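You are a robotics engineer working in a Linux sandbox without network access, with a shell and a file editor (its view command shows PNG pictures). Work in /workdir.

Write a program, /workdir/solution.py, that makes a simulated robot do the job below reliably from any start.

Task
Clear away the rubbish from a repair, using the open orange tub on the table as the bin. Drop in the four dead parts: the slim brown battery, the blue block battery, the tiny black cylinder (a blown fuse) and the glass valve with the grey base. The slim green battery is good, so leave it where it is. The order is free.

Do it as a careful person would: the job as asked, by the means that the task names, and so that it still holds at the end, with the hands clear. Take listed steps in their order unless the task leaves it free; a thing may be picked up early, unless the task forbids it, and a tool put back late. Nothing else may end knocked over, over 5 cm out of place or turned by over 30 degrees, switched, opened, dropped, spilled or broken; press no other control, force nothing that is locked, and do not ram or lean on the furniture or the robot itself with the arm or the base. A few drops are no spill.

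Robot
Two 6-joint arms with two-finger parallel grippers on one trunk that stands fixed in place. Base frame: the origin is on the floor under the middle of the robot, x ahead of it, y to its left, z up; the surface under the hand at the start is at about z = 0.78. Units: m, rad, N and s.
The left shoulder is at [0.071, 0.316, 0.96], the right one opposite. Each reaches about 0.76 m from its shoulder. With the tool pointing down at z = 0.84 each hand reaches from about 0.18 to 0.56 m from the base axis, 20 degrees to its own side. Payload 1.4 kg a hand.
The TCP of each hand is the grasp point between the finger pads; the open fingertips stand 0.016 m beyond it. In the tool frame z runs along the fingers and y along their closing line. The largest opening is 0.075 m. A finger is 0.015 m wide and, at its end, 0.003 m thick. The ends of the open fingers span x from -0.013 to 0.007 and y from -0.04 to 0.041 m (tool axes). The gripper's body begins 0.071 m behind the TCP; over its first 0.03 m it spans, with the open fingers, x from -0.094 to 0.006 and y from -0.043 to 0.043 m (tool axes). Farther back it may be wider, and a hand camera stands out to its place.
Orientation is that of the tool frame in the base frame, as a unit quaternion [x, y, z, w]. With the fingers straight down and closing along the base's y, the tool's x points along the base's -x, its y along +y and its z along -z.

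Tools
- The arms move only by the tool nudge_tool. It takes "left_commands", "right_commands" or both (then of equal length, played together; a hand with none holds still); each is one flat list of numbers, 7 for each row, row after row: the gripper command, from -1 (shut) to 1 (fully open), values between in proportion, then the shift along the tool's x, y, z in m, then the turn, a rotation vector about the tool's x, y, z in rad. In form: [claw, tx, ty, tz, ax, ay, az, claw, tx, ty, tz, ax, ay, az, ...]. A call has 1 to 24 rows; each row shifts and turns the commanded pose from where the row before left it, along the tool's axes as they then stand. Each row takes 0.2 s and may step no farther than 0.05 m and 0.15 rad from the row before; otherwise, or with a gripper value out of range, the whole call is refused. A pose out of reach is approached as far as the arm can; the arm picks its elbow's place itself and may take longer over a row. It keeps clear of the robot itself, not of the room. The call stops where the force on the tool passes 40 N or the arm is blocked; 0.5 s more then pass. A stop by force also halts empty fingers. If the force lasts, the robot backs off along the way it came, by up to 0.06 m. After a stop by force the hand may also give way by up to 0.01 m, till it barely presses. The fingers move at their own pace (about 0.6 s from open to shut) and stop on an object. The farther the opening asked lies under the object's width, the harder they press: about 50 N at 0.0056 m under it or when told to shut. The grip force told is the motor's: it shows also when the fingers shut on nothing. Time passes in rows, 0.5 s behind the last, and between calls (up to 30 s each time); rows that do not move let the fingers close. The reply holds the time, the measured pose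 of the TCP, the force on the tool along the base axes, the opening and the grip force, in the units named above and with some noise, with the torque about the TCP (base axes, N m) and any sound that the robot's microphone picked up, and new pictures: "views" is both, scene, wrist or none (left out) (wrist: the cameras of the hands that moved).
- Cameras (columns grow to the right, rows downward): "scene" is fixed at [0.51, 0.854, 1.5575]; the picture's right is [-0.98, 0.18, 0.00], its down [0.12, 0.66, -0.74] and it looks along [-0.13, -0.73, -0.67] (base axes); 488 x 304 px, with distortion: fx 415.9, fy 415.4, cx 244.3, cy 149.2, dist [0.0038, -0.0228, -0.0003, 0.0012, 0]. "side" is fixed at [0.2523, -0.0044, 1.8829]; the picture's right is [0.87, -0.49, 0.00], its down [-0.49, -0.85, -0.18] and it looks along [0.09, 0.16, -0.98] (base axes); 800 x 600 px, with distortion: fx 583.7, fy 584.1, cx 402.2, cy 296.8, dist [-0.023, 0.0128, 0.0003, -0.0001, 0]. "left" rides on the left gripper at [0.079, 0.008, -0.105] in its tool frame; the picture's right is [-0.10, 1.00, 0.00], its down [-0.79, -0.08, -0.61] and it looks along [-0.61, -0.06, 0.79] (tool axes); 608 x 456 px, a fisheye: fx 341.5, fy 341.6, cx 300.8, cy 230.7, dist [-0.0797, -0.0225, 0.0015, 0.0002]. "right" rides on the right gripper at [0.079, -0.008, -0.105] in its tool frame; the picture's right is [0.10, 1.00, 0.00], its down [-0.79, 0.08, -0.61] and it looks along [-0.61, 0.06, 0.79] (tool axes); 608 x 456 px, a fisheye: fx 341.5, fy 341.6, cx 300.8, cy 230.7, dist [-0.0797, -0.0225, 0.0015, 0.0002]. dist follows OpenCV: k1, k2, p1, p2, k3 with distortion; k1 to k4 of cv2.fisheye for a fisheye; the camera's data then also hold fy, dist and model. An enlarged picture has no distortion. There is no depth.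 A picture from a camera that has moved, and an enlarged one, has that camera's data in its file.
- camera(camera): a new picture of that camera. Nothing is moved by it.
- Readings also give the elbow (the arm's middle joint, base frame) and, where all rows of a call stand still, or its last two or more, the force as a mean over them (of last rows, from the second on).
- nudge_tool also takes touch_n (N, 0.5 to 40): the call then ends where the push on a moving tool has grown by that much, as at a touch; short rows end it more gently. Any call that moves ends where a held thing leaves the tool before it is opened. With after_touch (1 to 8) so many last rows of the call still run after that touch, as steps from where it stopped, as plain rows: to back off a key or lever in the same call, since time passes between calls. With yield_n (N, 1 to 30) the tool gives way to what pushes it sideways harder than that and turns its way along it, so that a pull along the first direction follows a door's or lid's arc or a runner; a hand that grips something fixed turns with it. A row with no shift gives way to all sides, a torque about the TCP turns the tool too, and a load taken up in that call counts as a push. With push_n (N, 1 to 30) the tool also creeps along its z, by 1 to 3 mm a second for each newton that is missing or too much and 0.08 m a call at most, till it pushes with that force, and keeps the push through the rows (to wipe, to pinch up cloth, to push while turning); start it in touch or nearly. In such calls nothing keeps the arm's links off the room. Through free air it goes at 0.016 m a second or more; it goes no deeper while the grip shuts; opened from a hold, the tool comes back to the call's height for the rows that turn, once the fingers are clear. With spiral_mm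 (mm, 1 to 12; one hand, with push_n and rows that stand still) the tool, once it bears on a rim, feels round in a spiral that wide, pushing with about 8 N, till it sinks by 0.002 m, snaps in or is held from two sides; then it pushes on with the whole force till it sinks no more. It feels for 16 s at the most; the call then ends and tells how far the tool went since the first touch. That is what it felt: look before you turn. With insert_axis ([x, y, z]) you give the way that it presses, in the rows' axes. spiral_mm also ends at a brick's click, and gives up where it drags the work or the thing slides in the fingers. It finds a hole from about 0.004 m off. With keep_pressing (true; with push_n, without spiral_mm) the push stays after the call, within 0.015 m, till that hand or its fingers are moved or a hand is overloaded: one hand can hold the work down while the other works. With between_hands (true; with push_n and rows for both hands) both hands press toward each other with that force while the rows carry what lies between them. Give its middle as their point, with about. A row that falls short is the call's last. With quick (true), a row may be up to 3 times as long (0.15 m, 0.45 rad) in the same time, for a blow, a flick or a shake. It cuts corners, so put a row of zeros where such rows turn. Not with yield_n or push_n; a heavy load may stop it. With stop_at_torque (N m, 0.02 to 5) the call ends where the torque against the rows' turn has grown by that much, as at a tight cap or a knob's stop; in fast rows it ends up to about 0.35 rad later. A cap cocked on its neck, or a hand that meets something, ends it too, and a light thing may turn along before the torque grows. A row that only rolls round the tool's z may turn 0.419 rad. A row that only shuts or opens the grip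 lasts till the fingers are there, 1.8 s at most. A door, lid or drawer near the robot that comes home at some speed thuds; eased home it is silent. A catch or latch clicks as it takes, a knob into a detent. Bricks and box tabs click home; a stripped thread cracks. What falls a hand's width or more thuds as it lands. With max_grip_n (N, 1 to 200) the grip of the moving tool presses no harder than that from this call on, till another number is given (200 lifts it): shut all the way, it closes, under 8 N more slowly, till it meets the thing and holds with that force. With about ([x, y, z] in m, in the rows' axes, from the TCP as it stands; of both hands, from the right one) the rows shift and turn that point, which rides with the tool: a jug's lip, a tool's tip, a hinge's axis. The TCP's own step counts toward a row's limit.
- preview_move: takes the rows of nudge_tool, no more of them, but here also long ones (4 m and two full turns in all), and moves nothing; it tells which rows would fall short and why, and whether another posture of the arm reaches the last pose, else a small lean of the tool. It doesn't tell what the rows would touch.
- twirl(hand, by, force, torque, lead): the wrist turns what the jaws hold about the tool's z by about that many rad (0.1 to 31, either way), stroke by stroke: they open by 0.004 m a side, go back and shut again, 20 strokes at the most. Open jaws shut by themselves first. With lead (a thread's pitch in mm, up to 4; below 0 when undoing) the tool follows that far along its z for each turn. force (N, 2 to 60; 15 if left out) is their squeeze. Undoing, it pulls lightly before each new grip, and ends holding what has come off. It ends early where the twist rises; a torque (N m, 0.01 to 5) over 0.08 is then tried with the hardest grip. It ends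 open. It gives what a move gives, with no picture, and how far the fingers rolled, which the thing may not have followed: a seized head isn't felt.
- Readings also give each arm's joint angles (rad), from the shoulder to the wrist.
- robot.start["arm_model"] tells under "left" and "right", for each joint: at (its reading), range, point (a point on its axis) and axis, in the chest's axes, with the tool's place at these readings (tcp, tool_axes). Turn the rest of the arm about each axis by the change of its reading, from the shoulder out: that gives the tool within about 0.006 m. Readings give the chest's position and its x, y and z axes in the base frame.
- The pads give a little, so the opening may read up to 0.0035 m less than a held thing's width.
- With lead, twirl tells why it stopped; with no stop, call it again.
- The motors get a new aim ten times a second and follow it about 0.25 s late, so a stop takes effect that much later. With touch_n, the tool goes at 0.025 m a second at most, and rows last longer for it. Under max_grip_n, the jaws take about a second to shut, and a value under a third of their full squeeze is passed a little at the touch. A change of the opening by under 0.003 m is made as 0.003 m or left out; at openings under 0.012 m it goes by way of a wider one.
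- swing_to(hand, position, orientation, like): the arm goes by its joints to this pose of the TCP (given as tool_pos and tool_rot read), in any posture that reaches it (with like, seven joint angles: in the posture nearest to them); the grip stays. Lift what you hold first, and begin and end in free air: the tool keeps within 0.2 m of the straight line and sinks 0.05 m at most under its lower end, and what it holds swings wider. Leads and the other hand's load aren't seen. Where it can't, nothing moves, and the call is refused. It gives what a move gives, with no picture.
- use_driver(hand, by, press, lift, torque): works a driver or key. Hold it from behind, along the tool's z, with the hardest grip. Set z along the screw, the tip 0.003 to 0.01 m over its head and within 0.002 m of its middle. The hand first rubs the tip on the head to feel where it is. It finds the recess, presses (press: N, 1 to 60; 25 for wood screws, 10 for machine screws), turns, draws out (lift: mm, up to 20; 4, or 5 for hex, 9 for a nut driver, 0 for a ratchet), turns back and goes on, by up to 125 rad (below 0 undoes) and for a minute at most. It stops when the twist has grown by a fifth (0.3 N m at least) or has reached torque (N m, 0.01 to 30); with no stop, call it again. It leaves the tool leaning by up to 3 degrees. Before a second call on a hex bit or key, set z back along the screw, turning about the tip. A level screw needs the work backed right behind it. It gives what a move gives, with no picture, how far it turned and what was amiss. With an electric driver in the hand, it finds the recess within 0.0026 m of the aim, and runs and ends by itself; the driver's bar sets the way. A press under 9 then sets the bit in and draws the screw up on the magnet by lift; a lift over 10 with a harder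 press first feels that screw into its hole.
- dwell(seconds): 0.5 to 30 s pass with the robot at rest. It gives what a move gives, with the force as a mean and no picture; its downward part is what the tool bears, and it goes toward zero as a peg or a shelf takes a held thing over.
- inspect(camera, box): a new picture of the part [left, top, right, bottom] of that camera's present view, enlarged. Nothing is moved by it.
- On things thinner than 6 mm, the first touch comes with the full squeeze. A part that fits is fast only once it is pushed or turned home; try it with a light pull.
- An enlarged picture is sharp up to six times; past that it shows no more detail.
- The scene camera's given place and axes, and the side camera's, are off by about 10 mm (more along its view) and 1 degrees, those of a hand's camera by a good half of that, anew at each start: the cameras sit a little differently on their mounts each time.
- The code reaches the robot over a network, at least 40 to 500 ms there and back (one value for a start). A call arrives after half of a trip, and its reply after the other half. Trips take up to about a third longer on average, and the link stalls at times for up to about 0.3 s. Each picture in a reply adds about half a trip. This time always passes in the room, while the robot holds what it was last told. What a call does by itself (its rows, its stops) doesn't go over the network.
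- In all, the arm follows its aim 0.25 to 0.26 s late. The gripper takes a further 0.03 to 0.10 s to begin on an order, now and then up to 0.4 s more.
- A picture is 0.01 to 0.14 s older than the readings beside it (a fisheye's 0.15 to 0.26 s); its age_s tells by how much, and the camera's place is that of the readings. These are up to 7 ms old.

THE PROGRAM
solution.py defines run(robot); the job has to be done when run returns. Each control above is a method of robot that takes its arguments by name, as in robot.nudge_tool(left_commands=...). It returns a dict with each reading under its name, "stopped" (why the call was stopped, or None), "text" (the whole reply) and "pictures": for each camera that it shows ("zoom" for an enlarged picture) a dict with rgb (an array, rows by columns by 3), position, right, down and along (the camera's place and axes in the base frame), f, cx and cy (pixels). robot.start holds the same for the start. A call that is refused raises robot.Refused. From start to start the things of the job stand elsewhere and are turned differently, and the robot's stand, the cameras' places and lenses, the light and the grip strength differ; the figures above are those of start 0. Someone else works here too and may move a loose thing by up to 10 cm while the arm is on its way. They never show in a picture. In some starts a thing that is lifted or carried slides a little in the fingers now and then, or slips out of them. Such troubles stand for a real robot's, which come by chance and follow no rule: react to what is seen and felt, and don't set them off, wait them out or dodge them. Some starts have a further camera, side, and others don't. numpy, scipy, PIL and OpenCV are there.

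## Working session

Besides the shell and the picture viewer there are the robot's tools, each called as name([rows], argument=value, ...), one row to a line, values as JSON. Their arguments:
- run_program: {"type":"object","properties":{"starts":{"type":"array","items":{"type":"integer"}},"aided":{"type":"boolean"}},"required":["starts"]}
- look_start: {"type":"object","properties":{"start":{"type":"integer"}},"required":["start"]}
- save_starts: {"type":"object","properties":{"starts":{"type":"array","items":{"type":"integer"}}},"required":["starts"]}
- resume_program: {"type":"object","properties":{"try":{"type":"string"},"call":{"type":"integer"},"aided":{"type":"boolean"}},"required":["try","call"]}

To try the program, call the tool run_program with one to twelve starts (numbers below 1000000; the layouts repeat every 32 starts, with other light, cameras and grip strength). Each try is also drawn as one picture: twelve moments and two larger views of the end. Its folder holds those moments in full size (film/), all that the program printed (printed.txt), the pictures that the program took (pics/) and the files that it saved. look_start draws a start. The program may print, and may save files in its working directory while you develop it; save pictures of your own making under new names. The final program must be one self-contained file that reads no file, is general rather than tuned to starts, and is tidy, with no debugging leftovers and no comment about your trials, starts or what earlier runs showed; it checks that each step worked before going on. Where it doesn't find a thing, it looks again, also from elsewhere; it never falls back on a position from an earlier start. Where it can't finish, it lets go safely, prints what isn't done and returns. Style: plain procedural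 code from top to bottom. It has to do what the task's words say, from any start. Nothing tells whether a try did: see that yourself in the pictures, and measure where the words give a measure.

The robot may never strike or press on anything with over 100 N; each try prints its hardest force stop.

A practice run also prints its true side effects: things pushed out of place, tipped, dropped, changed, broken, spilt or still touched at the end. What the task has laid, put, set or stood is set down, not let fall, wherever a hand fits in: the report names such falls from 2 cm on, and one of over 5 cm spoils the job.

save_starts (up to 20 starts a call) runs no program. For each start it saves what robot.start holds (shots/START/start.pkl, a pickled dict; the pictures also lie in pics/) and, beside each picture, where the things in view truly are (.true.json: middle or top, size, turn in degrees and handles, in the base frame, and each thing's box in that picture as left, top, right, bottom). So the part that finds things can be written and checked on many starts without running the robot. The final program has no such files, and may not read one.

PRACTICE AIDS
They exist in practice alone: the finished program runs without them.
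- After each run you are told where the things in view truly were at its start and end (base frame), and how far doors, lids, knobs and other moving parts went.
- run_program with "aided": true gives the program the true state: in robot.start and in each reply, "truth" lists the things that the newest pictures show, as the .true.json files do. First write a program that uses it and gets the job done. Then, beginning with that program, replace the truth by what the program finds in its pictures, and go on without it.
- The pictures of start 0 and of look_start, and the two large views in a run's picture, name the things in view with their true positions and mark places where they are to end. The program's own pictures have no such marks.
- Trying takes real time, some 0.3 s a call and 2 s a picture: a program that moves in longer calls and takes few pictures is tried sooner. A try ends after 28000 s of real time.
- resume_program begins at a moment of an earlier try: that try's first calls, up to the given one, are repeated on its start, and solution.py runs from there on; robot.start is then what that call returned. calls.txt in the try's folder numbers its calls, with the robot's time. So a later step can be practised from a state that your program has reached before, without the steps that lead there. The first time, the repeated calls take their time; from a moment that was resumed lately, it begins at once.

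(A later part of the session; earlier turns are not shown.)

```bash
cd /workdir; cat src/4_*.py src/5_*.py
```

```text
# ---------------------------------------------------------------- looking

TILES = [[20, 0, 280, 260], [174, 0, 434, 260], [328, 0, 588, 260]]


def camera_axes(picture):
    return np.column_stack([picture['right'], picture['down'], picture['along']])


def take_view(job, hand, box=None):
    """A picture of a hand's camera, whole or an enlarged part, with its true pose as far as that is known."""
    if box is None:
        picture = job.robot.camera(camera=hand)['pictures'][hand]
    else:
        picture = job.robot.inspect(camera=hand, box=box)['pictures']['zoom']
    eye, view_axes = job.mounts[hand]
    axes = camera_axes(picture) @ view_axes.T
    view = SimpleNamespace(
        hand=hand, joints=joints_for(hand, picture['position'] - axes @ eye, axes), rgb=picture['rgb'],
        focal=np.array([picture['f'], picture.get('fy', picture['f'])]),
        centre=np.array([picture['cx'], picture['cy']]), dist=picture.get('dist'))
    place, axes, view.eye, view.axes = camera_pose(job, hand, job.errors[hand], view.joints)
    view.tool = place, axes
    view.clear = np.pad(np.ones(np.subtract(view.rgb.shape[:2], 2), bool), 1)
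    if box is None:
        rows, columns = np.indices(view.clear.shape)
        view.clear &= np.hypot(columns - view.centre[0], rows - view.centre[1]) < fisheye_radius(view, 1.0) * view.focal[0]
    opening = job.readings[hand + '_grip_width']
    for points in (finger_points(1, opening), finger_points(-1, opening), BODY):
        view.clear &= ~silhouette(view, place + points @ axes.T, 0.0015)
    if job.load and job.load.hand == hand:
        view.clear &= ~silhouette(view, place + job.load.points @ axes.T, 0.004)
    analyse(view)
    return view


def locate(job, sighting):
    """Set a sighting's place on the table, trusting its direction more than its distance."""
    _, _, sighting.eye, view_axes = camera_pose(job, sighting.hand, job.errors[sighting.hand], sighting.joints)
    offset = view_axes @ sighting.offset
    sighting.direction = offset / np.linalg.norm(offset)
    give = np.array([0, 0, 1]) + 8 * sighting.direction * sighting.direction[2]
    sighting.centre = sighting.eye + offset + give * (sighting.centre - sighting.eye - offset)[2] / give[2]
    return sighting


def adopt(job, sightings):
    """Take a thing to be where these sightings put it, whatever was known before."""
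    best = sightings[0]
    job.things[best.name] = resting(best.name, best.centre, best.posture, best.heading)
    for sighting in sightings:
        sighting.thing = job.things[best.name]
    job.sightings += sightings


def agree(thing, sighting, tolerance):
    """Whether a sighting fits a thing's pose. It may be off more along the line of sight than across it."""
    turned_by = (thing.heading - sighting.heading + np.pi / 2) % np.pi - np.pi / 2
    gap = thing.centre - sighting.centre
    gap -= 0.6 * (gap @ sighting.direction) * sighting.direction
    return (thing.posture == sighting.posture and (is_round(thing) or abs(turned_by) < 0.3)
            and np.linalg.norm(gap) < tolerance * np.linalg.norm(sighting.offset))


def elect(sightings, tolerance):
    """The best group of sightings that agree, one from each station, and its worth."""
    best, best_worth = [], 0.0
    for leader in sightings:
        group = {s.station: s for s in sorted(sightings, key=lambda s: s.score) if agree(leader, s, tolerance)}
        worth = sum(s.score - 0.3 for s in group.values()) * (0.8 if leader.posture else 1)
        if worth > best_worth:
            best, best_worth = sorted(group.values(), key=lambda s: -s.score), worth
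    return best, best_worth


def overlaps(one, other):
    reach = SHAPES[one.name].max(0)[:2].min() + SHAPES[other.name].max(0)[:2].min()
    return np.linalg.norm((one.centre - other.centre)[:2]) < 0.7 * reach


def identify(job, sightings):
    """Settle where each thing is from the sightings of a survey. Gives the worth of each finding."""
    earlier, known = job.sightings, job.things
    for tolerance in (0.12, 0.045):
        job.sightings, job.things, worths = list(earlier), {}, {}
        for name in SHAPES:
            own = [locate(job, s) for s in sightings if s.name == name]
            own = [s for s in own if not any(overlaps(s, thing) for thing in job.things.values())]
            group, worths[name] = elect(own, tolerance)
            if worths[name] > (1.0 if name in job.done else 0.6):
                adopt(job, group)
        calibrate(job)
    job.things = {name: thing for name, thing in known.items() if name not in PARTS} | job.things
    return worths


def search_all(view):
    """Sightings of all things in a view; what is plainly one thing is not tried as another."""
    visible, sightings = np.float32(view.clear), []
    for name in SHAPES:
        found = search(view, visible, name)
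        sightings += found
        for sighting in found:
            if sighting.score > 0.75:
                visible[silhouette(view, sighting.body, 0.002)] = 0
    return sightings


def survey(job):
    """Look over the whole table, and again from other places if a thing that is needed isn't found for sure."""
    sightings, earlier = [], job.sightings
    for stations in SURVEYS:
        for hand in HANDS:
            job.openings[hand] = WIDEST
            whole = []
            for joints in stations:
                travel(job, hand, own_side(hand, joints))
                views = [take_view(job, hand, box) for box in [None] + TILES]
                whole.append(views[0])
                for sighting in sum((search_all(view) for view in views), []):
                    sighting.station = (hand, *joints)
                    sightings.append(sighting)
            travel(job, hand, own_side(hand, PARKED))
            if not job.fingertips[hand]:
                job.fingertips[hand] = [(fingertip(side), ray(whole[0], find_fingertip(whole, side)) @ whole[0].axes)
                                        for side in (1, -1)]
        job.sightings = earlier
        worths = identify(job, sightings)
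        if all(worths[name] > 1.0 for name in [TUB] + PARTS if name not in job.done):
            break


def find_again(job, view, visible, thing):
    """A sighting of a known thing in its place or as far from there as someone may have moved it, if there is one."""
    clarity, distance = CLARITY.get(thing.name, 1), np.linalg.norm(thing.centre - view.eye)
    best = match(view, visible, [thing], 0.008 + 0.04 * distance, np.geomspace(0.85, 1.18, 9))
    best.score = max(best.score, 0.75 * best.fit)  # close up, colours can be lost in the dark
    if best.score < 0.7 * clarity:
        for other in search(view, visible, thing.name):
            if (other.score > max(0.65 * clarity, best.score + 0.1) and other.posture == thing.posture
                    and np.linalg.norm(locate(job, other).centre - thing.centre) < 0.13
                    and not any(overlaps(other, known) for known in job.things.values() if known is not thing)):
                best = other
    return locate(job, best) if best.score > 0.5 * clarity else None


def look(job, hand, aim=None):
    """Check the aim and the things near and in view, and follow any that was moved. True if the aim was seen."""
    view = take_view(job, hand)
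    uncovered, aim_seen = view.clear.copy(), False
    for thing in sorted(job.things.values(), key=lambda t: np.linalg.norm((t.centre - view.eye)[:2])):
        visible, body, offset = np.float32(uncovered), points_of(thing), (thing.centre - view.eye) @ view.axes
        if offset[2] < 0.4 * np.linalg.norm(offset):
            continue
        in_view = sample(visible, project(view, outline(view, body)[0])).mean() > 0.5
        if thing is aim or (in_view and np.linalg.norm(offset) < 0.4):
            sighting = find_again(job, view, visible, thing)
            if sighting and agree(thing, sighting, 0.035):
                sighting.thing, thing.heading, thing.axes = thing, sighting.heading, sighting.axes
                job.sightings.append(sighting)
            elif sighting and (thing is aim or not agree(thing, sighting, 0.08)):
                adopt(job, [sighting])
            if sighting:
                body, aim_seen = sighting.body, aim_seen or thing is aim
        uncovered &= ~silhouette(view, body, 0.002)
    calibrate(job)
    return aim_seen
# ---------------------------------------------------------------- planning

CARRY = 0.12  # hand and load stay this far over the table on their way
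HOVER = 0.095  # their height before they go down
SLACK = 0.008  # by this much the fingers open to let go
DETOUR = 8.5  # what a hand-over costs; a fall costs about 1 for each centimetre
PAD = np.array([-0.004, 0, 0.006])  # the point between the pads that is brought to a part
VIEW_EDGE = 0.062  # the hand's camera sees this far along the tool's x
SIGHT_LINE = np.linspace(PAD, [0.079, 0, -0.105], 16)


def cells(points):
    """Column and row in a relief, whose cells are millimetres."""
    return np.clip(np.round(points[..., :2] * 1000 + [0, 800]), 0, [999, 1599]).astype(np.int32)


def relief(job, margin, without=None):
    """Map of the heights that the hand has to stay above, with this margin round all that stands on the table."""
    solids = [(points_of(thing) + UP * (0.02 if name == TUNER else 0.004), True)  # the tuner has a switch on top
              for name, thing in job.things.items() if name not in (TUB, without)]
    solids.append((ROBOT_PLATE, True))
    if TUB in job.things:
        centre = job.things[TUB].centre
        base, rim = SHAPES[TUB].reshape(2, -1, 3) * [0.98, 0.98, 1] + centre + 0.004 * UP
        solids += [(ring, False) for ring in np.linspace(base, rim, 8)] + [(base, True)]
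        solids += [(centre + points, True) for points in job.rubbish]
    heights = np.full((1600, 1000), TABLE, np.float32)
    for points, filled in sorted(solids, key=lambda solid: solid[0][:, 2].max()):
        hull, top = cv2.convexHull(cells(points)), float(points[:, 2].max())
        cv2.polylines(heights, [hull], True, top, 1 + round(2000 * margin))
        if filled:
            cv2.fillConvexPoly(heights, hull, top)
    return heights


def clearance(heights, places, axes, points):
    """How far the tool could sink from each pose before one of these points, which ride with it, is stopped."""
    at = places[..., None, :] + points @ np.swapaxes(axes, -1, -2)
    column, row = np.moveaxis(cells(at), -1, 0)
    return (at[..., 2] - heights[row, column]).min(-1)


def leeway(job, hand, places, axes):
    """How far the joints stay from their limits, for each pose."""
    joints = readings_for(job, hand, places, axes)
    return np.minimum(joints - JOINT_LOW, JOINT_HIGH - joints).min(-1)


def bearing(hand, place):
    x, y, _ = place - shoulder(hand)
    return np.arctan2(y, x)


def viewpoint(place, axes, points):
    """The place, or one level with it and farther back from which the hand's camera has these points in its picture."""
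    backward = axes[:, 0] * [1, 1, 0]
    return place + max(((points - place) @ axes[:, 0]).max() - VIEW_EDGE, 0) * backward / (backward @ backward)


def way_is_free(heights, grip):
    """Whether the open hand can come down to a part, and the part go up with it, without meeting anything."""
    places = np.vstack(np.linspace(grip.places[:-1], grip.places[1:], 10))
    return (clearance(heights, places, grip.axes, grip.outline).min() > 0
            and clearance(heights, places[:-1], grip.axes, grip.points).min() > 0)


def plan_grips(job, hand, part):
    """For each slant of the hand, the best way to take a part with the closing line level."""
    body = points_of(part)
    height = body[:, 2].max() - TABLE
    outward = bearing(hand, part.centre)
    headings = (outward + np.radians(np.arange(-105, 106, 15)) if is_round(part)
                else part.heading + np.arange(4) * np.pi / 2)
    plans = {}
    for trouble, (extra, margin) in enumerate([(0.026, 0.012), (0.02, 0.006), (0.014, 0.003)]):
        heights = relief(job, margin, without=part.name)
        for pitch in np.radians(np.arange(-15, 71, 5)):
            for heading in headings:
                axes = turn('ZY', heading, -pitch) @ DOWNWARD
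                width = np.ptp(body @ axes[:, 1])
                opening = min(width + extra, WIDEST)
                tips = (finger_points(1, opening) @ axes[2]).min()
                place = np.append(part.centre[:2], TABLE + 0.8 * height - 0.004) - axes @ PAD
                place[2] = max(place[2], TABLE + min(0.005, 0.2 * height) - tips)
                away = (UP - axes[:, 2]) / (1 - axes[2, 2])
                rises = CARRY, TABLE + height + 0.008 - place[2] - tips
                places = np.array([viewpoint(place + rise * away, axes, body) for rise in rises] + [place])
                room = leeway(job, hand, places, axes).min()
                if width > 0.06 or room < 0.04:
                    continue
                grip = SimpleNamespace(
                    hand=hand, name=part.name, aim=part, anchor=part.centre.copy(), axes=axes, places=places,
                    opening=opening, outline=hand_points(opening), points=(body - place) @ axes, width=width)
                tried = sum(name == part.name and np.trace(axes.T @ other) > 2.9 for name, other in job.failures)
                grip.cost = (trouble + tried + abs(pitch - 0.2) + 0.5 * (1 - np.cos(heading - outward)) + 40 * width
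                             + ramp(room, 0.2, 0.04) + 1.5 * (clearance(heights, place, axes, SIGHT_LINE) < 0))
                if (pitch not in plans or grip.cost < plans[pitch].cost) and way_is_free(heights, grip):
                    plans[pitch] = grip
    return list(plans.values())


def list_releases(job, load, spots, most_tilt):
    """The ways to bring a load straight down onto one of these spots and to open the fingers there."""
    hand = load.hand
    heading, pitch, roll = np.radians(np.mgrid[-60:61:20, 0:76:5, -40:41:40].reshape(3, -1))
    axes = turn('ZYZ', bearing(hand, spots.mean(0)) + heading, -pitch, roll) @ DOWNWARD
    tilt = np.arccos(np.clip(axes[:, 2] @ load.axes[2], -1, 1))
    awkward = 40 * np.ptp(SHAPES[load.name][:, 2]) * tilt + 0.5 * abs(roll) + 0.3 * abs(heading) + 0.5 * pitch
    which, spot = np.indices((len(axes), len(spots))).reshape(2, -1)
    high = spots[spot] - axes[which] @ load.points.mean(0)
    points = np.vstack([hand_points(load.width + SLACK), load.points])
    high[:, 2] = TABLE + HOVER - (axes[:, 2] @ points.T).min(1)[which]
    keep = (leeway(job, hand, high, axes[which]) > 0.04) & (tilt[which] < most_tilt)
    axes, awkward, high = axes[which[keep]], awkward[which[keep]], high[keep]
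    sink = clearance(relief(job, 0.004), high, axes, points) - 0.002
    low = high - np.outer(sink, UP)
    room = leeway(job, hand, np.stack([high, low]), axes).min(0)
    bodies = low[:, None] + load.points @ axes.transpose(0, 2, 1)
    cost = awkward + ramp(room, 0.2, 0.04) + 100 * HEAVINESS[load.name] * (bodies[..., 2].mean(1) - TABLE)
    cost[(room < 0.04) | (bodies[..., 2].min(1) > TABLE + 0.062)] = np.inf
    return SimpleNamespace(axes=axes, high=high, low=low, bodies=bodies, cost=cost)


def best_release(load, ways, aim):
    """The cheapest way as a plan, with a first place that is short of the spot and gives a view of it."""
    if not np.isfinite(ways.cost).any():
        return None
    k = ways.cost.argmin()
    axes, outward = ways.axes[k], bearing(load.hand, ways.high[k])
    short = ways.high[k] + [-0.05 * np.cos(outward), -0.05 * np.sin(outward), CARRY - HOVER]
    short = viewpoint(short, axes, points_of(aim) if aim else ways.bodies[k])
    return SimpleNamespace(hand=load.hand, aim=aim, anchor=aim and aim.centre.copy(), axes=axes, cost=ways.cost[k],
                           places=np.array([short, ways.high[k], ways.low[k]]), bottom=ways.bodies[k, :, 2].min())


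def plan_into_tub(job, load):
    """The load is to fall clear of the wall, and to leave a patch of the floor for the tall valve."""
    tub = job.things[TUB]
    spots = np.mgrid[-4:5, -4:5, 0:1].reshape(3, -1).T * 0.007
    ways = list_releases(job, load, tub.centre + spots[np.linalg.norm(spots, axis=1) < 0.03], np.inf)
    prints = (ways.bodies - tub.centre)[:, ::3, :2]
    ways.cost += 150 * HEAVINESS[load.name] * (np.linalg.norm(prints, axis=2).max(1) - 0.038).clip(0)
    if VALVE not in job.done + [load.name]:
        widest = np.zeros(len(prints))
        for patch in turned((0.023, 0))[::4, :2]:
            gaps = [np.linalg.norm(points[:, :2] - patch, axis=1).min() for points in job.rubbish]
            widest = np.maximum(widest, np.linalg.norm(prints - patch, axis=2).min(1).clip(0, min(gaps, default=1)))
        ways.cost += 3 * ramp(widest, 0.025, 0.01)
    return best_release(load, ways, tub)


def plan_hand_over(job, load):
    """A way to stand the load on the table where the other hand can take it, if that one is nearer to the tub."""
    other = min(HANDS, key=lambda hand: np.linalg.norm(job.things[TUB].centre - shoulder(hand)))
    spots = np.mgrid[0.3:0.56:0.02, -0.14:0.15:0.02, TABLE:TABLE:1j].reshape(3, -1).T
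    table = cv2.convexHull(cells(np.array([sighting.thing.centre for sighting in job.sightings])))
    column, row = cells(spots).T
    spots = spots[(relief(job, 0.045, without=load.name)[row, column] < TABLE + 0.001)
                  & (np.linalg.norm((spots - shoulder(other))[:, :2], axis=1) < 0.56)
                  & [cv2.pointPolygonTest(table, (float(c), float(r)), False) > 0 for c, r in zip(column, row)]]
    if other == load.hand or not len(spots):
        return None
    ways = list_releases(job, load, spots, 0.03)
    ways.cost += DETOUR
    return best_release(load, ways, None)


def plan_delivery(job, load):
    plans = [plan_into_tub(job, load)]
    if not plans[0] or plans[0].cost > DETOUR + 2:
        plans.append(plan_hand_over(job, load))
    return min(filter(None, plans), key=lambda plan: plan.cost, default=None)


def choose_grip(job, part):
    """The grip that best suits both the part's place and where it has to go."""
    best, best_cost = None, np.inf
    for grip in sorted((g for hand in HANDS for g in plan_grips(job, hand, part)), key=lambda g: g.cost):
        plan = plan_delivery(job, grip)
        if plan and grip.cost + plan.cost < best_cost:
            best, best_cost = grip, grip.cost + plan.cost
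    return best
```

```bash
cd /workdir; cat src/6_*.py; cat dev/wrap.py dev/topple.py dev/build.py
```

```text
# ---------------------------------------------------------------- handling

TRIES = 10


def rest(job, hand, seconds, **options):
    nudge(job, hand, np.zeros((round(seconds / 0.2), 6)), **options)


def pass_above(job, hand, joints):
    """Rise well over the table, swing round and come down to these joint readings."""
    now = joints_for(hand, *read_pose(job, hand))
    if abs(now - joints).max() > 0.1:
        for station in ([now[0], *PARKED[1:]], [joints[0], *PARKED[1:]], joints):
            travel(job, hand, station)


def park(job, hand):
    pass_above(job, hand, own_side(hand, PARKED))


def load_points(job):
    place, axes = true_pose(job, job.load.hand)
    return place + job.load.points @ axes.T


def note_landing(job):
    """The load has left the fingers. If that was over the tub, it now lies in there."""
    points = load_points(job) - job.things[TUB].centre
    if np.linalg.norm(points.mean(0)[:2]) < 0.04:
        job.done.append(job.load.name)
        points[:, 2] = SHAPES[TUB][:, 2].min() + 0.006 + np.ptp(SHAPES[job.load.name][:, 2])
        job.rubbish.append(points)
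    job.load = None


def holding(job):
    """Whether the load is still between the fingers."""
    if job.load:
        rest(job, job.load.hand, 0.6)
        if job.readings[job.load.hand + '_grip_width'] < 0.006:
            print(f'The {job.load.name} slipped out of the fingers.')
            note_landing(job)
    return job.load is not None


def approach(job, plan, stage):
    """Go to one of a plan's places and correct by what is seen there. Gives 'there', 'unseen', 'moved' or 'stopped'."""
    for attempt in range(3):
        move = creep if stage == 2 and attempt == 0 else settle
        if not move(job, plan.hand, plan.places[stage], plan.axes):
            return 'stopped'
        seen = look(job, plan.hand, plan.aim)
        if plan.aim:
            if not seen:
                return 'unseen'
            if job.things[plan.aim.name] is not plan.aim:
                return 'moved'
            plan.places, plan.anchor = plan.places + plan.aim.centre - plan.anchor, plan.aim.centre.copy()
        if np.linalg.norm(true_pose(job, plan.hand)[0] - plan.places[stage]) < 0.004:
            break
    return 'there'


def retreat(job, plan):
    """Go back from a plan's last place the way the hand came."""
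    glide(job, plan.hand, plan.places[1], plan.axes, pace=0.01)
    glide(job, plan.hand, plan.places[0], plan.axes)


def come_to_part(job, grip):
    """Bring the open fingers round a part. They go down only as long as it is seen in its place."""
    for stage in range(3):
        outcome = approach(job, grip, stage)
        if outcome in ('moved', 'stopped') or (outcome == 'unseen' and stage < 2):
            return outcome
        if stage < 2 and not way_is_free(relief(job, 0.001, without=grip.name), grip):
            return 'moved'
    return 'there'


def take(job, grip):
    """Grip a part and lift it. Gives 'held', or what came between."""
    hand = grip.hand
    job.openings[hand] = grip.opening
    pass_above(job, hand, readings_for(job, hand, grip.places[0], grip.axes))
    outcome = come_to_part(job, grip)
    if outcome == 'there':
        job.openings[hand] = 0
        rest(job, hand, 2.0, max_grip_n=SQUEEZE[grip.name])
        if abs(job.readings[hand + '_grip_width'] - grip.width) < 0.006:
            place, axes = true_pose(job, hand)
            grip.points = (points_of(job.things.pop(grip.name)) - place) @ axes
            grip.points[:, 1] -= grip.points[:, 1].mean()
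            job.load = grip
        else:
            outcome, job.openings[hand] = 'missed', grip.opening
            rest(job, hand, 0.8)
    if true_pose(job, hand)[0][2] < grip.places[1][2] + 0.02:
        retreat(job, grip)
    if job.load:
        outcome = 'held' if holding(job) else 'slipped'
    return outcome


def let_go(job):
    hand = job.load.hand
    job.openings[hand] = job.readings[hand + '_grip_width'] + SLACK
    note_landing(job)
    rest(job, hand, 1.2)


def carry(job, place, axes):
    """Take the load to a pose. True unless stopped."""
    return not travel(job, job.load.hand, readings_for(job, job.load.hand, place, axes), pace=0.02)


def find_tub(job):
    """Look for the tub from farther back, with the load in the hand. True if it was seen."""
    hand = job.load.hand
    for pitch, back, aside in ((0.6, 0.14, 0), (0.3, 0.06, 0), (0.6, 0.22, 0), (0.5, 0.1, 0.2), (0.5, 0.1, -0.2)):
        tub = job.things[TUB]
        outward = bearing(hand, tub.centre) + aside
        distance = np.linalg.norm((tub.centre - shoulder(hand))[:2]) - back
        axes = turn('ZY', outward, -pitch) @ DOWNWARD
        place = shoulder(hand) + distance * np.array([np.cos(outward), np.sin(outward), 0])
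        place[2] = TABLE + CARRY + 0.02 - (np.vstack([job.load.outline, job.load.points]) @ axes[2]).min()
        if leeway(job, hand, place, axes) > 0.04:
            if not carry(job, place, axes):
                return False
            if look(job, hand, tub):
                return True
    return False


def deliver(job, plan, just_seen):
    """Bring the load down as planned and let it go. Gives 'delivered', or what came between."""
    hand = plan.hand
    if not carry(job, plan.places[0], plan.axes):
        return 'stopped'
    for stage in range(2):
        outcome = approach(job, plan, stage)
        if outcome in ('moved', 'stopped') or (outcome == 'unseen' and stage == 1 and not just_seen):
            glide(job, hand, plan.places[0], plan.axes)
            return outcome
    creep(job, hand, plan.places[2], plan.axes)
    points = load_points(job)
    low_enough = max(plan.bottom + 0.008, TABLE + (0 if not plan.aim else 0.028 if job.load.name == VALVE else 0.04))
    outcome = 'stopped'
    if holding(job) and points[:, 2].min() < low_enough:
        let_go(job)
        outcome = 'delivered'
    elif job.load and plan.aim:
        points[:, 2] = points[:, 2].min()
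        job.rubbish.append(points - plan.aim.centre)
    retreat(job, plan)
    return outcome


def put_back(job):
    """Stand the load where it was taken."""
    grip = job.load
    hover, near, place = grip.places
    if carry(job, hover, grip.axes) and settle(job, grip.hand, near, grip.axes):
        creep(job, grip.hand, place, grip.axes)
    let_go(job)
    retreat(job, grip)


def clear_away(job, name):
    """One try at bringing a part into the tub. False if the table has to be looked over again."""
    for _ in range(3):
        grip = choose_grip(job, job.things[name])
        if not grip:
            print(f'No way was found to take the {name}.')
            return True
        for hand in HANDS:
            if hand != grip.hand:
                park(job, hand)
        outcome = take(job, grip)
        print(f'Taking the {name} with the {grip.hand} hand: {outcome}.')
        if outcome != 'moved':
            break
    if outcome != 'held':
        if outcome != 'slipped':
            job.failures.append((name, grip.axes))
        return False
    for _ in range(5):
        plan = plan_delivery(job, grip)
        if not plan:
            break
        outcome = deliver(job, plan, just_seen=outcome == 'unseen')
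        print(f'Bringing the {name} to {"the tub" if plan.aim else "the other hand"}: {outcome}.')
        lost = outcome == 'unseen' and not find_tub(job)
        if not holding(job):
            return outcome == 'delivered' and name in job.done
        if lost:
            break
    put_back(job)
    job.failures.append((name, grip.axes))
    return False


def run(robot):
    job = SimpleNamespace(
        robot=robot, readings=robot.start, mounts={}, openings={hand: WIDEST for hand in HANDS},
        errors={hand: np.zeros(15) for hand in HANDS}, fingertips={hand: [] for hand in HANDS},
        sightings=[], things={}, load=None, rubbish=[], done=[], failures=[])
    for hand in HANDS:
        place, axes = read_pose(job, hand)
        picture = robot.start['pictures'][hand]
        job.mounts[hand] = ((picture['position'] - place) @ axes, axes.T @ camera_axes(picture))
    for hand in HANDS:
        place, axes = read_pose(job, hand)
        glide(job, hand, place + 0.06 * UP, axes, pace=0.03)
        travel(job, hand, own_side(hand, PARKED))

    for tries_left in reversed(range(TRIES + 1)):
        survey(job)
        on_table = [name for name in PARTS if name in job.things]
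        job.done = [name for name in job.done if name not in on_table]
        if not on_table or TUB not in job.things or not tries_left:
            break
        for name in sorted(on_table, key=lambda name: sum(failed == name for failed, _ in job.failures) // 2):
            if not clear_away(job, name):
                break
        for hand in HANDS:
            park(job, hand)

    for name in PARTS:
        if name in job.done:
            print(f'The {name} is in the tub.')
        elif name in job.things:
            print(f'Not done: the {name} is still on the table.')
        else:
            print(f'Not done: the {name} was not put into the tub, and is not to be seen on the table.')


# ======== DEV WRAPPER ========
import pickle,time
np.set_printoptions(precision=3,suppress=True,linewidth=200)
NAME={'dead battery tub':TUB,'tuner':TUNER,'rechargeable cell':GOOD,'9V battery':BLOCK,'fuse carrier':FUSE,'leaked alkaline cell':CELL,'amplifier valve':VALVE}
LOG=[]; TRUTH={}; OUT=open('trace.txt','w'); N=[0]
def say(*a): print('#%d'%N[0],*a,file=OUT,flush=True)
class Spy:
    def __init__(s,r): s.r=r; s.start=r.start; s.note(r.start)
    def note(s,r):
        for t in r.get('truth') or []:
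            if t['name'] in NAME and not (t['name']=='fuse carrier' and t['centre'][1]>0.5 and t['centre'][0]>0.6): TRUTH[NAME[t['name']]]=dict(t,call=N[0])
    def __getattr__(s,n):
        def f(**k):
            r=getattr(s.r,n)(**k); N[0]+=1; s.note(r)
            assert N[0]<1100,'too many calls'
            LOG.append(('call',N[0],n,{a:b for a,b in k.items()},{a:b for a,b in r.items() if a!='pictures'}))
            if r.get('stopped'): say('STOP',r['stopped'],{a:b for a,b in k.items() if 'commands' not in a})
            if 'sound' in r.get('text','') or 'thud' in r.get('text',''): say('SOUND',[l for l in r['text'].split('\n') if 'sound' in l or 'thud' in l])
            return r
        return f
def mm(v): return (np.array(v)*1000).round().astype(int).tolist()
def errs(job): return ' '.join('%s%s'%(n[:4],mm(t.centre-TRUTH[n]['centre'])) for n,t in job.things.items() if n in TRUTH)
def snap(job,what):
    import copy
    LOG.append((what,N[0],copy.deepcopy({k:v for k,v in vars(job).items() if k not in('robot','readings')}),{k:v for k,v in job.readings.items() if k!='pictures'},copy.deepcopy(TRUTH)))
_identify,_look,_run,_choose,_into,_rest,_settle,_print=identify,look,run,choose_grip,plan_into_tub,rest,settle,print
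def identify(job,S):
    w=_identify(job,S); say('SURVEY',{n[:4]:round(float(v),2) for n,v in w.items()},{n[:4]:t.posture for n,t in job.things.items() if t.posture},errs(job)); snap(job,'survey'); return w
def look(job,hand,aim=None):
    job.aim=aim and aim.name; snap(job,'prelook'); k=len(job.sightings); before={n:t.centre-true_pose(job,hand)[0] for n,t in job.things.items()}; job.aim=aim and aim.name; r=_look(job,hand,aim)
    say(' look',hand[0],' '.join('%s %.2f d%d %s%s'%(s.name[:4],s.score,1000*np.linalg.norm(s.offset),mm(s.thing.centre-true_pose(job,hand)[0]-before[s.name]),'' if sum(x.thing is s.thing for x in job.sightings)>1 else ' NEW') for s in job.sightings[k:]))
    return r
def choose_grip(job,part):
    t=time.process_time(); g=_choose(job,part)
    say('GRIP',part.name,g and '%s pitch %.0f cost %.1f open %d'%(g.hand,np.degrees(np.arccos(-g.axes[2,2])),g.cost,g.opening*1000),'%.0fs'%(time.process_time()-t)); return g
_deliver,_let_go=deliver,let_go
def deliver(job,p,**k):
    say('DELIVER pitch %.0f bottom %.0f cost %.1f'%(np.degrees(np.arccos(-p.axes[2,2])),(p.bottom-TABLE)*1000,p.cost),p.aim and p.aim.name); r=_deliver(job,p,**k); say('->',r); return r
def let_go(job,*a):
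    L=job.load; p,R=true_pose(job,L.hand); pts=p+L.points@R.T
    if TRUTH:
        job.robot.camera(camera=L.hand); t=TRUTH[L.name]; c=p+R@L.points.mean(0)
        say(' release low %d'%(1000*(pts[:,2].min()-TABLE)),'belief-truth',mm(c-t['centre']),'age',N[0]-t['call'],'tub',mm(job.things[TUB].centre-TRUTH[TUB]['centre']),'true z',mm(t['centre'][2]-TABLE))
    _let_go(job,*a)
def rest(job,hand,s,**k):
    _rest(job,hand,s,**k)
    if k: say(' closed',mm(job.readings[hand+'_grip_width']),job.readings[hand+'_grasp_force'],errs(job))
def settle(job,hand,place,axes,**k):
    n=N[0]; r=_settle(job,hand,place,axes,**k); e=true_pose(job,hand)[0]-place
    if not r or np.linalg.norm(e)>0.004: say(' settle',N[0]-n,mm(e),r)
    return r
_creep=creep
def creep(job,hand,place,axes):
    n=N[0]; r=_creep(job,hand,place,axes); say(' creep',N[0]-n,mm(true_pose(job,hand)[0]-place),r,job.readings[hand+'_wrist_force']); return r
def print(*a,**k):
    _print(*a,**k)
    if not k: say('PRINT',*a)
def run(robot):
    t0=time.time()
    try: _run(Spy(robot))
    finally: say('real %.0f cpu %.0f'%(time.time()-t0,time.process_time())); pickle.dump(LOG,open('log.pkl','wb'))


# practice only: let each part fall once from a low height, tilted, to exercise the recovery
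FELL=set(); _take=take
def take(job,grip):
    r=_take(job,grip)
    if r=='held' and grip.name not in FELL:
        FELL.add(grip.name); h=grip.hand
        axes=grip.axes@turn('Y',0.35 if -grip.axes[2,2]<0.8 else -0.35)
        glide(job,h,grip.places[1]+[0,0,0.02],axes)
        job.openings[h]=WIDEST; rest(job,h,1.0); glide(job,h,grip.places[0],grip.axes); job.openings[h]=0; rest(job,h,1.4)
        return 'held' if holding(job) else 'slipped'
    return r
import sys,glob
s='\n\n\n'.join(open(f).read().strip('\n') for f in sorted(glob.glob('/workdir/src/*.py')))+'\n'
if len(sys.argv)>1: s+=open('/workdir/dev/wrap.py').read()
for f in sys.argv[2:]: s+=open(f).read()
compile(s,'solution.py','exec'); open('/workdir/solution.py','w').write(s); print(len(s.split('\n')),'lines')
```

```bash
cd /workdir; cat dev/relook.py dev/ev10.py dev/ev8.py dev/base.py dev/ed.py; cat dev/evall.sh; ls runs | tail -30
```

```text
from base import *
from pv import picfile
def looks(run):
    L=pickle.load(open(run+'/log.pkl','rb')); calls={e[1]:e for e in L if e[0]=='call'}
    for e in L:
        if e[0]=='prelook':
            job=SimpleNamespace(**e[2]); job.readings=e[3]; job.robot=Fake(); job.truth=e[4]; job.call=e[1]+1
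            if job.call not in calls: continue
            job.hand=calls[job.call][3]['camera']; job.file=picfile(run,job.call); yield job
def view_of(job):
    job.robot.p=pic(job.file); return take_view(job,job.hand)
from relook import *
# scores of the aimed thing over all looks
R={}; ims=[]
for run in sys.argv[2:]:
    for job in looks('runs/'+run):
        if not job.aim: continue
        v=view_of(job); th=job.things[job.aim]; vis=np.float32(v.clear)
        fr=sample(vis,project(v,outline(v,points_of(th))[0])).mean()
        s=find_again(job,v,vis,th); ok=bool(s) and agree(th,s,0.035)
        R.setdefault(job.aim,[]).append((s.score if s else 0,ok,fr))
        if not ok and (job.aim!=VALVE or fr>0.9): ims.append(crop(v,s.body if s else points_of(th),'%s#%d f%.1f %s'%(run[9:],job.call,fr,'%.2f %d'%(s.score,1000*np.linalg.norm(s.centre-th.centre)) if s else '--'),size=200))
for n,r in R.items():
    r=np.array(r); print(n,len(r),'unseen',(r[:,0]==0).sum(),'disagree',((r[:,0]>0)&(r[:,1]==0)).sum(),'scores',np.percentile(r[r[:,0]>0,0],[0,10,50]))
cv2.imwrite(sys.argv[1],grid(ims[:32],8))
from base import *
import base
# ev8.py run[:k]...: replay the first round of the k-th survey of a run
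def files(run): return sorted([f for f in glob.glob(run+'/pics/*.png') if not os.path.basename(f).startswith('000_')],key=lambda f:int(os.path.basename(f).split('_')[0]))
class Replay:
    def __init__(s,fs,st): s.files=list(fs); s.st=st
    def camera(s,camera): return {'pictures':{camera:pic(s.files.pop(0))}}
    def inspect(s,camera,box): return {'pictures':{'zoom':pic(s.files.pop(0))}}
    def nudge_tool(s,**k): return dict(s.st,stopped=None)
base.SURVEYS=SURVEYS[:1]
_id=base.identify
def ident(job,S):
    job.all=S; job.w=_id(job,S); return job.w
base.identify=ident
def setup(arg):
    name,_,k=arg.partition(':'); run='runs/'+name; fs=files(run)
    if name.startswith('007'):
        D=pickle.load(open(run+'/truth.pkl','rb')); job=mkjob(run,D['start']); job.robot=Replay(fs,D['start'])
        return job,{NAME[n]:t for n,t in D['truth'].items() if n in NAME}
    L=pickle.load(open(run+'/log.pkl','rb')); S=[e for e in L if e[0]=='survey']; e=S[int(k or 0)]
    calls=[c for c in L if c[0]=='call' and c[1]<=e[1]]; n=sum(c[2] in('camera','inspect') for c in calls)
    job=blank(); job.mounts=e[2]['mounts']; job.readings=e[3]; job.robot=Replay(fs[n-32:n],e[3])
    if k: job.errors=e[2]['errors']; job.fingertips=e[2]['fingertips']
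    return job,e[4]
if __name__=='__main__':
  for arg in sys.argv[1:]:
    t0=time.time(); job,T=setup(arg); survey(job); out=[]
    for n in SHAPES:
        if n in(TUNER,GOOD): continue
        near=lambda x: n in T and np.linalg.norm((locate(job,x).centre-T[n]['centre'])[:2])<0.045
        own=[x for x in job.all if x.name==n]
        g,w=elect([x for x in own if not near(x) and not any(overlaps(x,t) for m,t in job.things.items() if m!=n and list(SHAPES).index(m)<list(SHAPES).index(n))],0.06); gt,wt=elect([x for x in own if near(x)],0.06)
        out.append('%s %.2f%s/%.2f%s'%(n[:4],wt,'P' if gt and gt[0].posture else '',w,'(%d,%d,p%d)'%(*(100*g[0].centre[:2]),g[0].posture) if w>0.5 else ''))
    print('%-14s'%arg,'  '.join(out),'t%.0f'%(time.time()-t0),flush=True)
import sys,time,glob,json,pickle,os; sys.path.insert(0,'dev')
from grid import grid
for f in sorted(glob.glob('src/*.py')): exec(compile(open(f).read(),f,'exec'))
np.set_printoptions(precision=3,suppress=True,linewidth=200)
NAME={'dead battery tub':TUB,'tuner':TUNER,'rechargeable cell':GOOD,'9V battery':BLOCK,'fuse carrier':FUSE,'leaked alkaline cell':CELL,'amplifier valve':VALVE}
def pic(f):
    c={k:np.array(v) if isinstance(v,list) else v for k,v in json.load(open(f[:-3]+'json')).items()}; c['rgb']=cv2.imread(f)[:,:,::-1].copy(); return c
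class Fake:
    def camera(s,camera): return {'pictures':{camera:s.p}}
    def inspect(s,camera,box): return {'pictures':{'zoom':s.p}}
def crop(v,body,text,col=(255,255,255),size=150):
    px=project(v,outline(v,body)[0]); c=(px.min(0)+px.max(0))/2; k=size/(np.ptp(px,axis=0).max()*1.3+16)
    M=np.array([[k,0,size/2-k*c[0]],[0,k,size/2-k*c[1]]]); im=cv2.warpAffine(np.clip(v.rgb[:,:,::-1]*1.4,0,255).astype(np.uint8),M,(size,size),flags=cv2.INTER_CUBIC)
    for p in px: cv2.circle(im,tuple((k*(p-c)+size/2).round().astype(int)),0,(0,255,255),-1)
    cv2.putText(im,text,(2,12),0,.45,col); return im
def blank(): return SimpleNamespace(robot=Fake(),errors={h:np.zeros(15) for h in HANDS},mounts={},load=None,sightings=[],fingertips={h:[] for h in HANDS},things={},rubbish=[],done=[],failures=[],openings={})
def mkjob(run,st):
    job=blank(); job.readings=st
    for h in HANDS:
        c=pic(f'{run}/pics/000_{h}.png'); p,R=read_pose(job,h); job.mounts[h]=((c['position']-p)@R,R.T@camera_axes(c))
    return job
def layout(s):
    th={}
    for f in glob.glob(f'shots/{s}/pics/*.true.json'):
        for t in json.load(open(f))['things']:
            if t['name'] in NAME: th.setdefault(NAME[t['name']],resting(NAME[t['name']],t['centre'],0,np.radians(t['yaw'])))
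    return th
def sub(f,a,b):
    f='/workdir/'+f; s=open(f).read(); assert s.count(a)==1,(f,s.count(a),a); open(f,'w').write(s.replace(a,b))
cd /workdir
python3 dev/ev8.py 007_start14 007_start20 007_start6 007_start22 007_start31 007_start9 007_start21 010_start2 010_start2:-1 010_start14:-1 010_start21:-1 > dev/e1.txt 2>&1 &
python3 dev/ev8.py 011_start7 011_start11 011_start13 011_start19 011_start26 011_start27 011_start27:-1 011_start19:-1 011_start22:-1 011_start9:-1 011_start26:-1 > dev/e2.txt 2>&1; wait; cat dev/e1.txt dev/e2.txt
007_start31
007_start6
007_start9
008_start0
008_start2
009_start2
010_start14
010_start2
010_start21
010_start7
011_start11
011_start13
011_start19
011_start22
011_start26
011_start27
011_start7
011_start9
012_start1
012_start10
012_start19
012_start20
012_start25
012_start27
012_start6
012_start7
013_start35
013_start36
013_start44
013_start47
```

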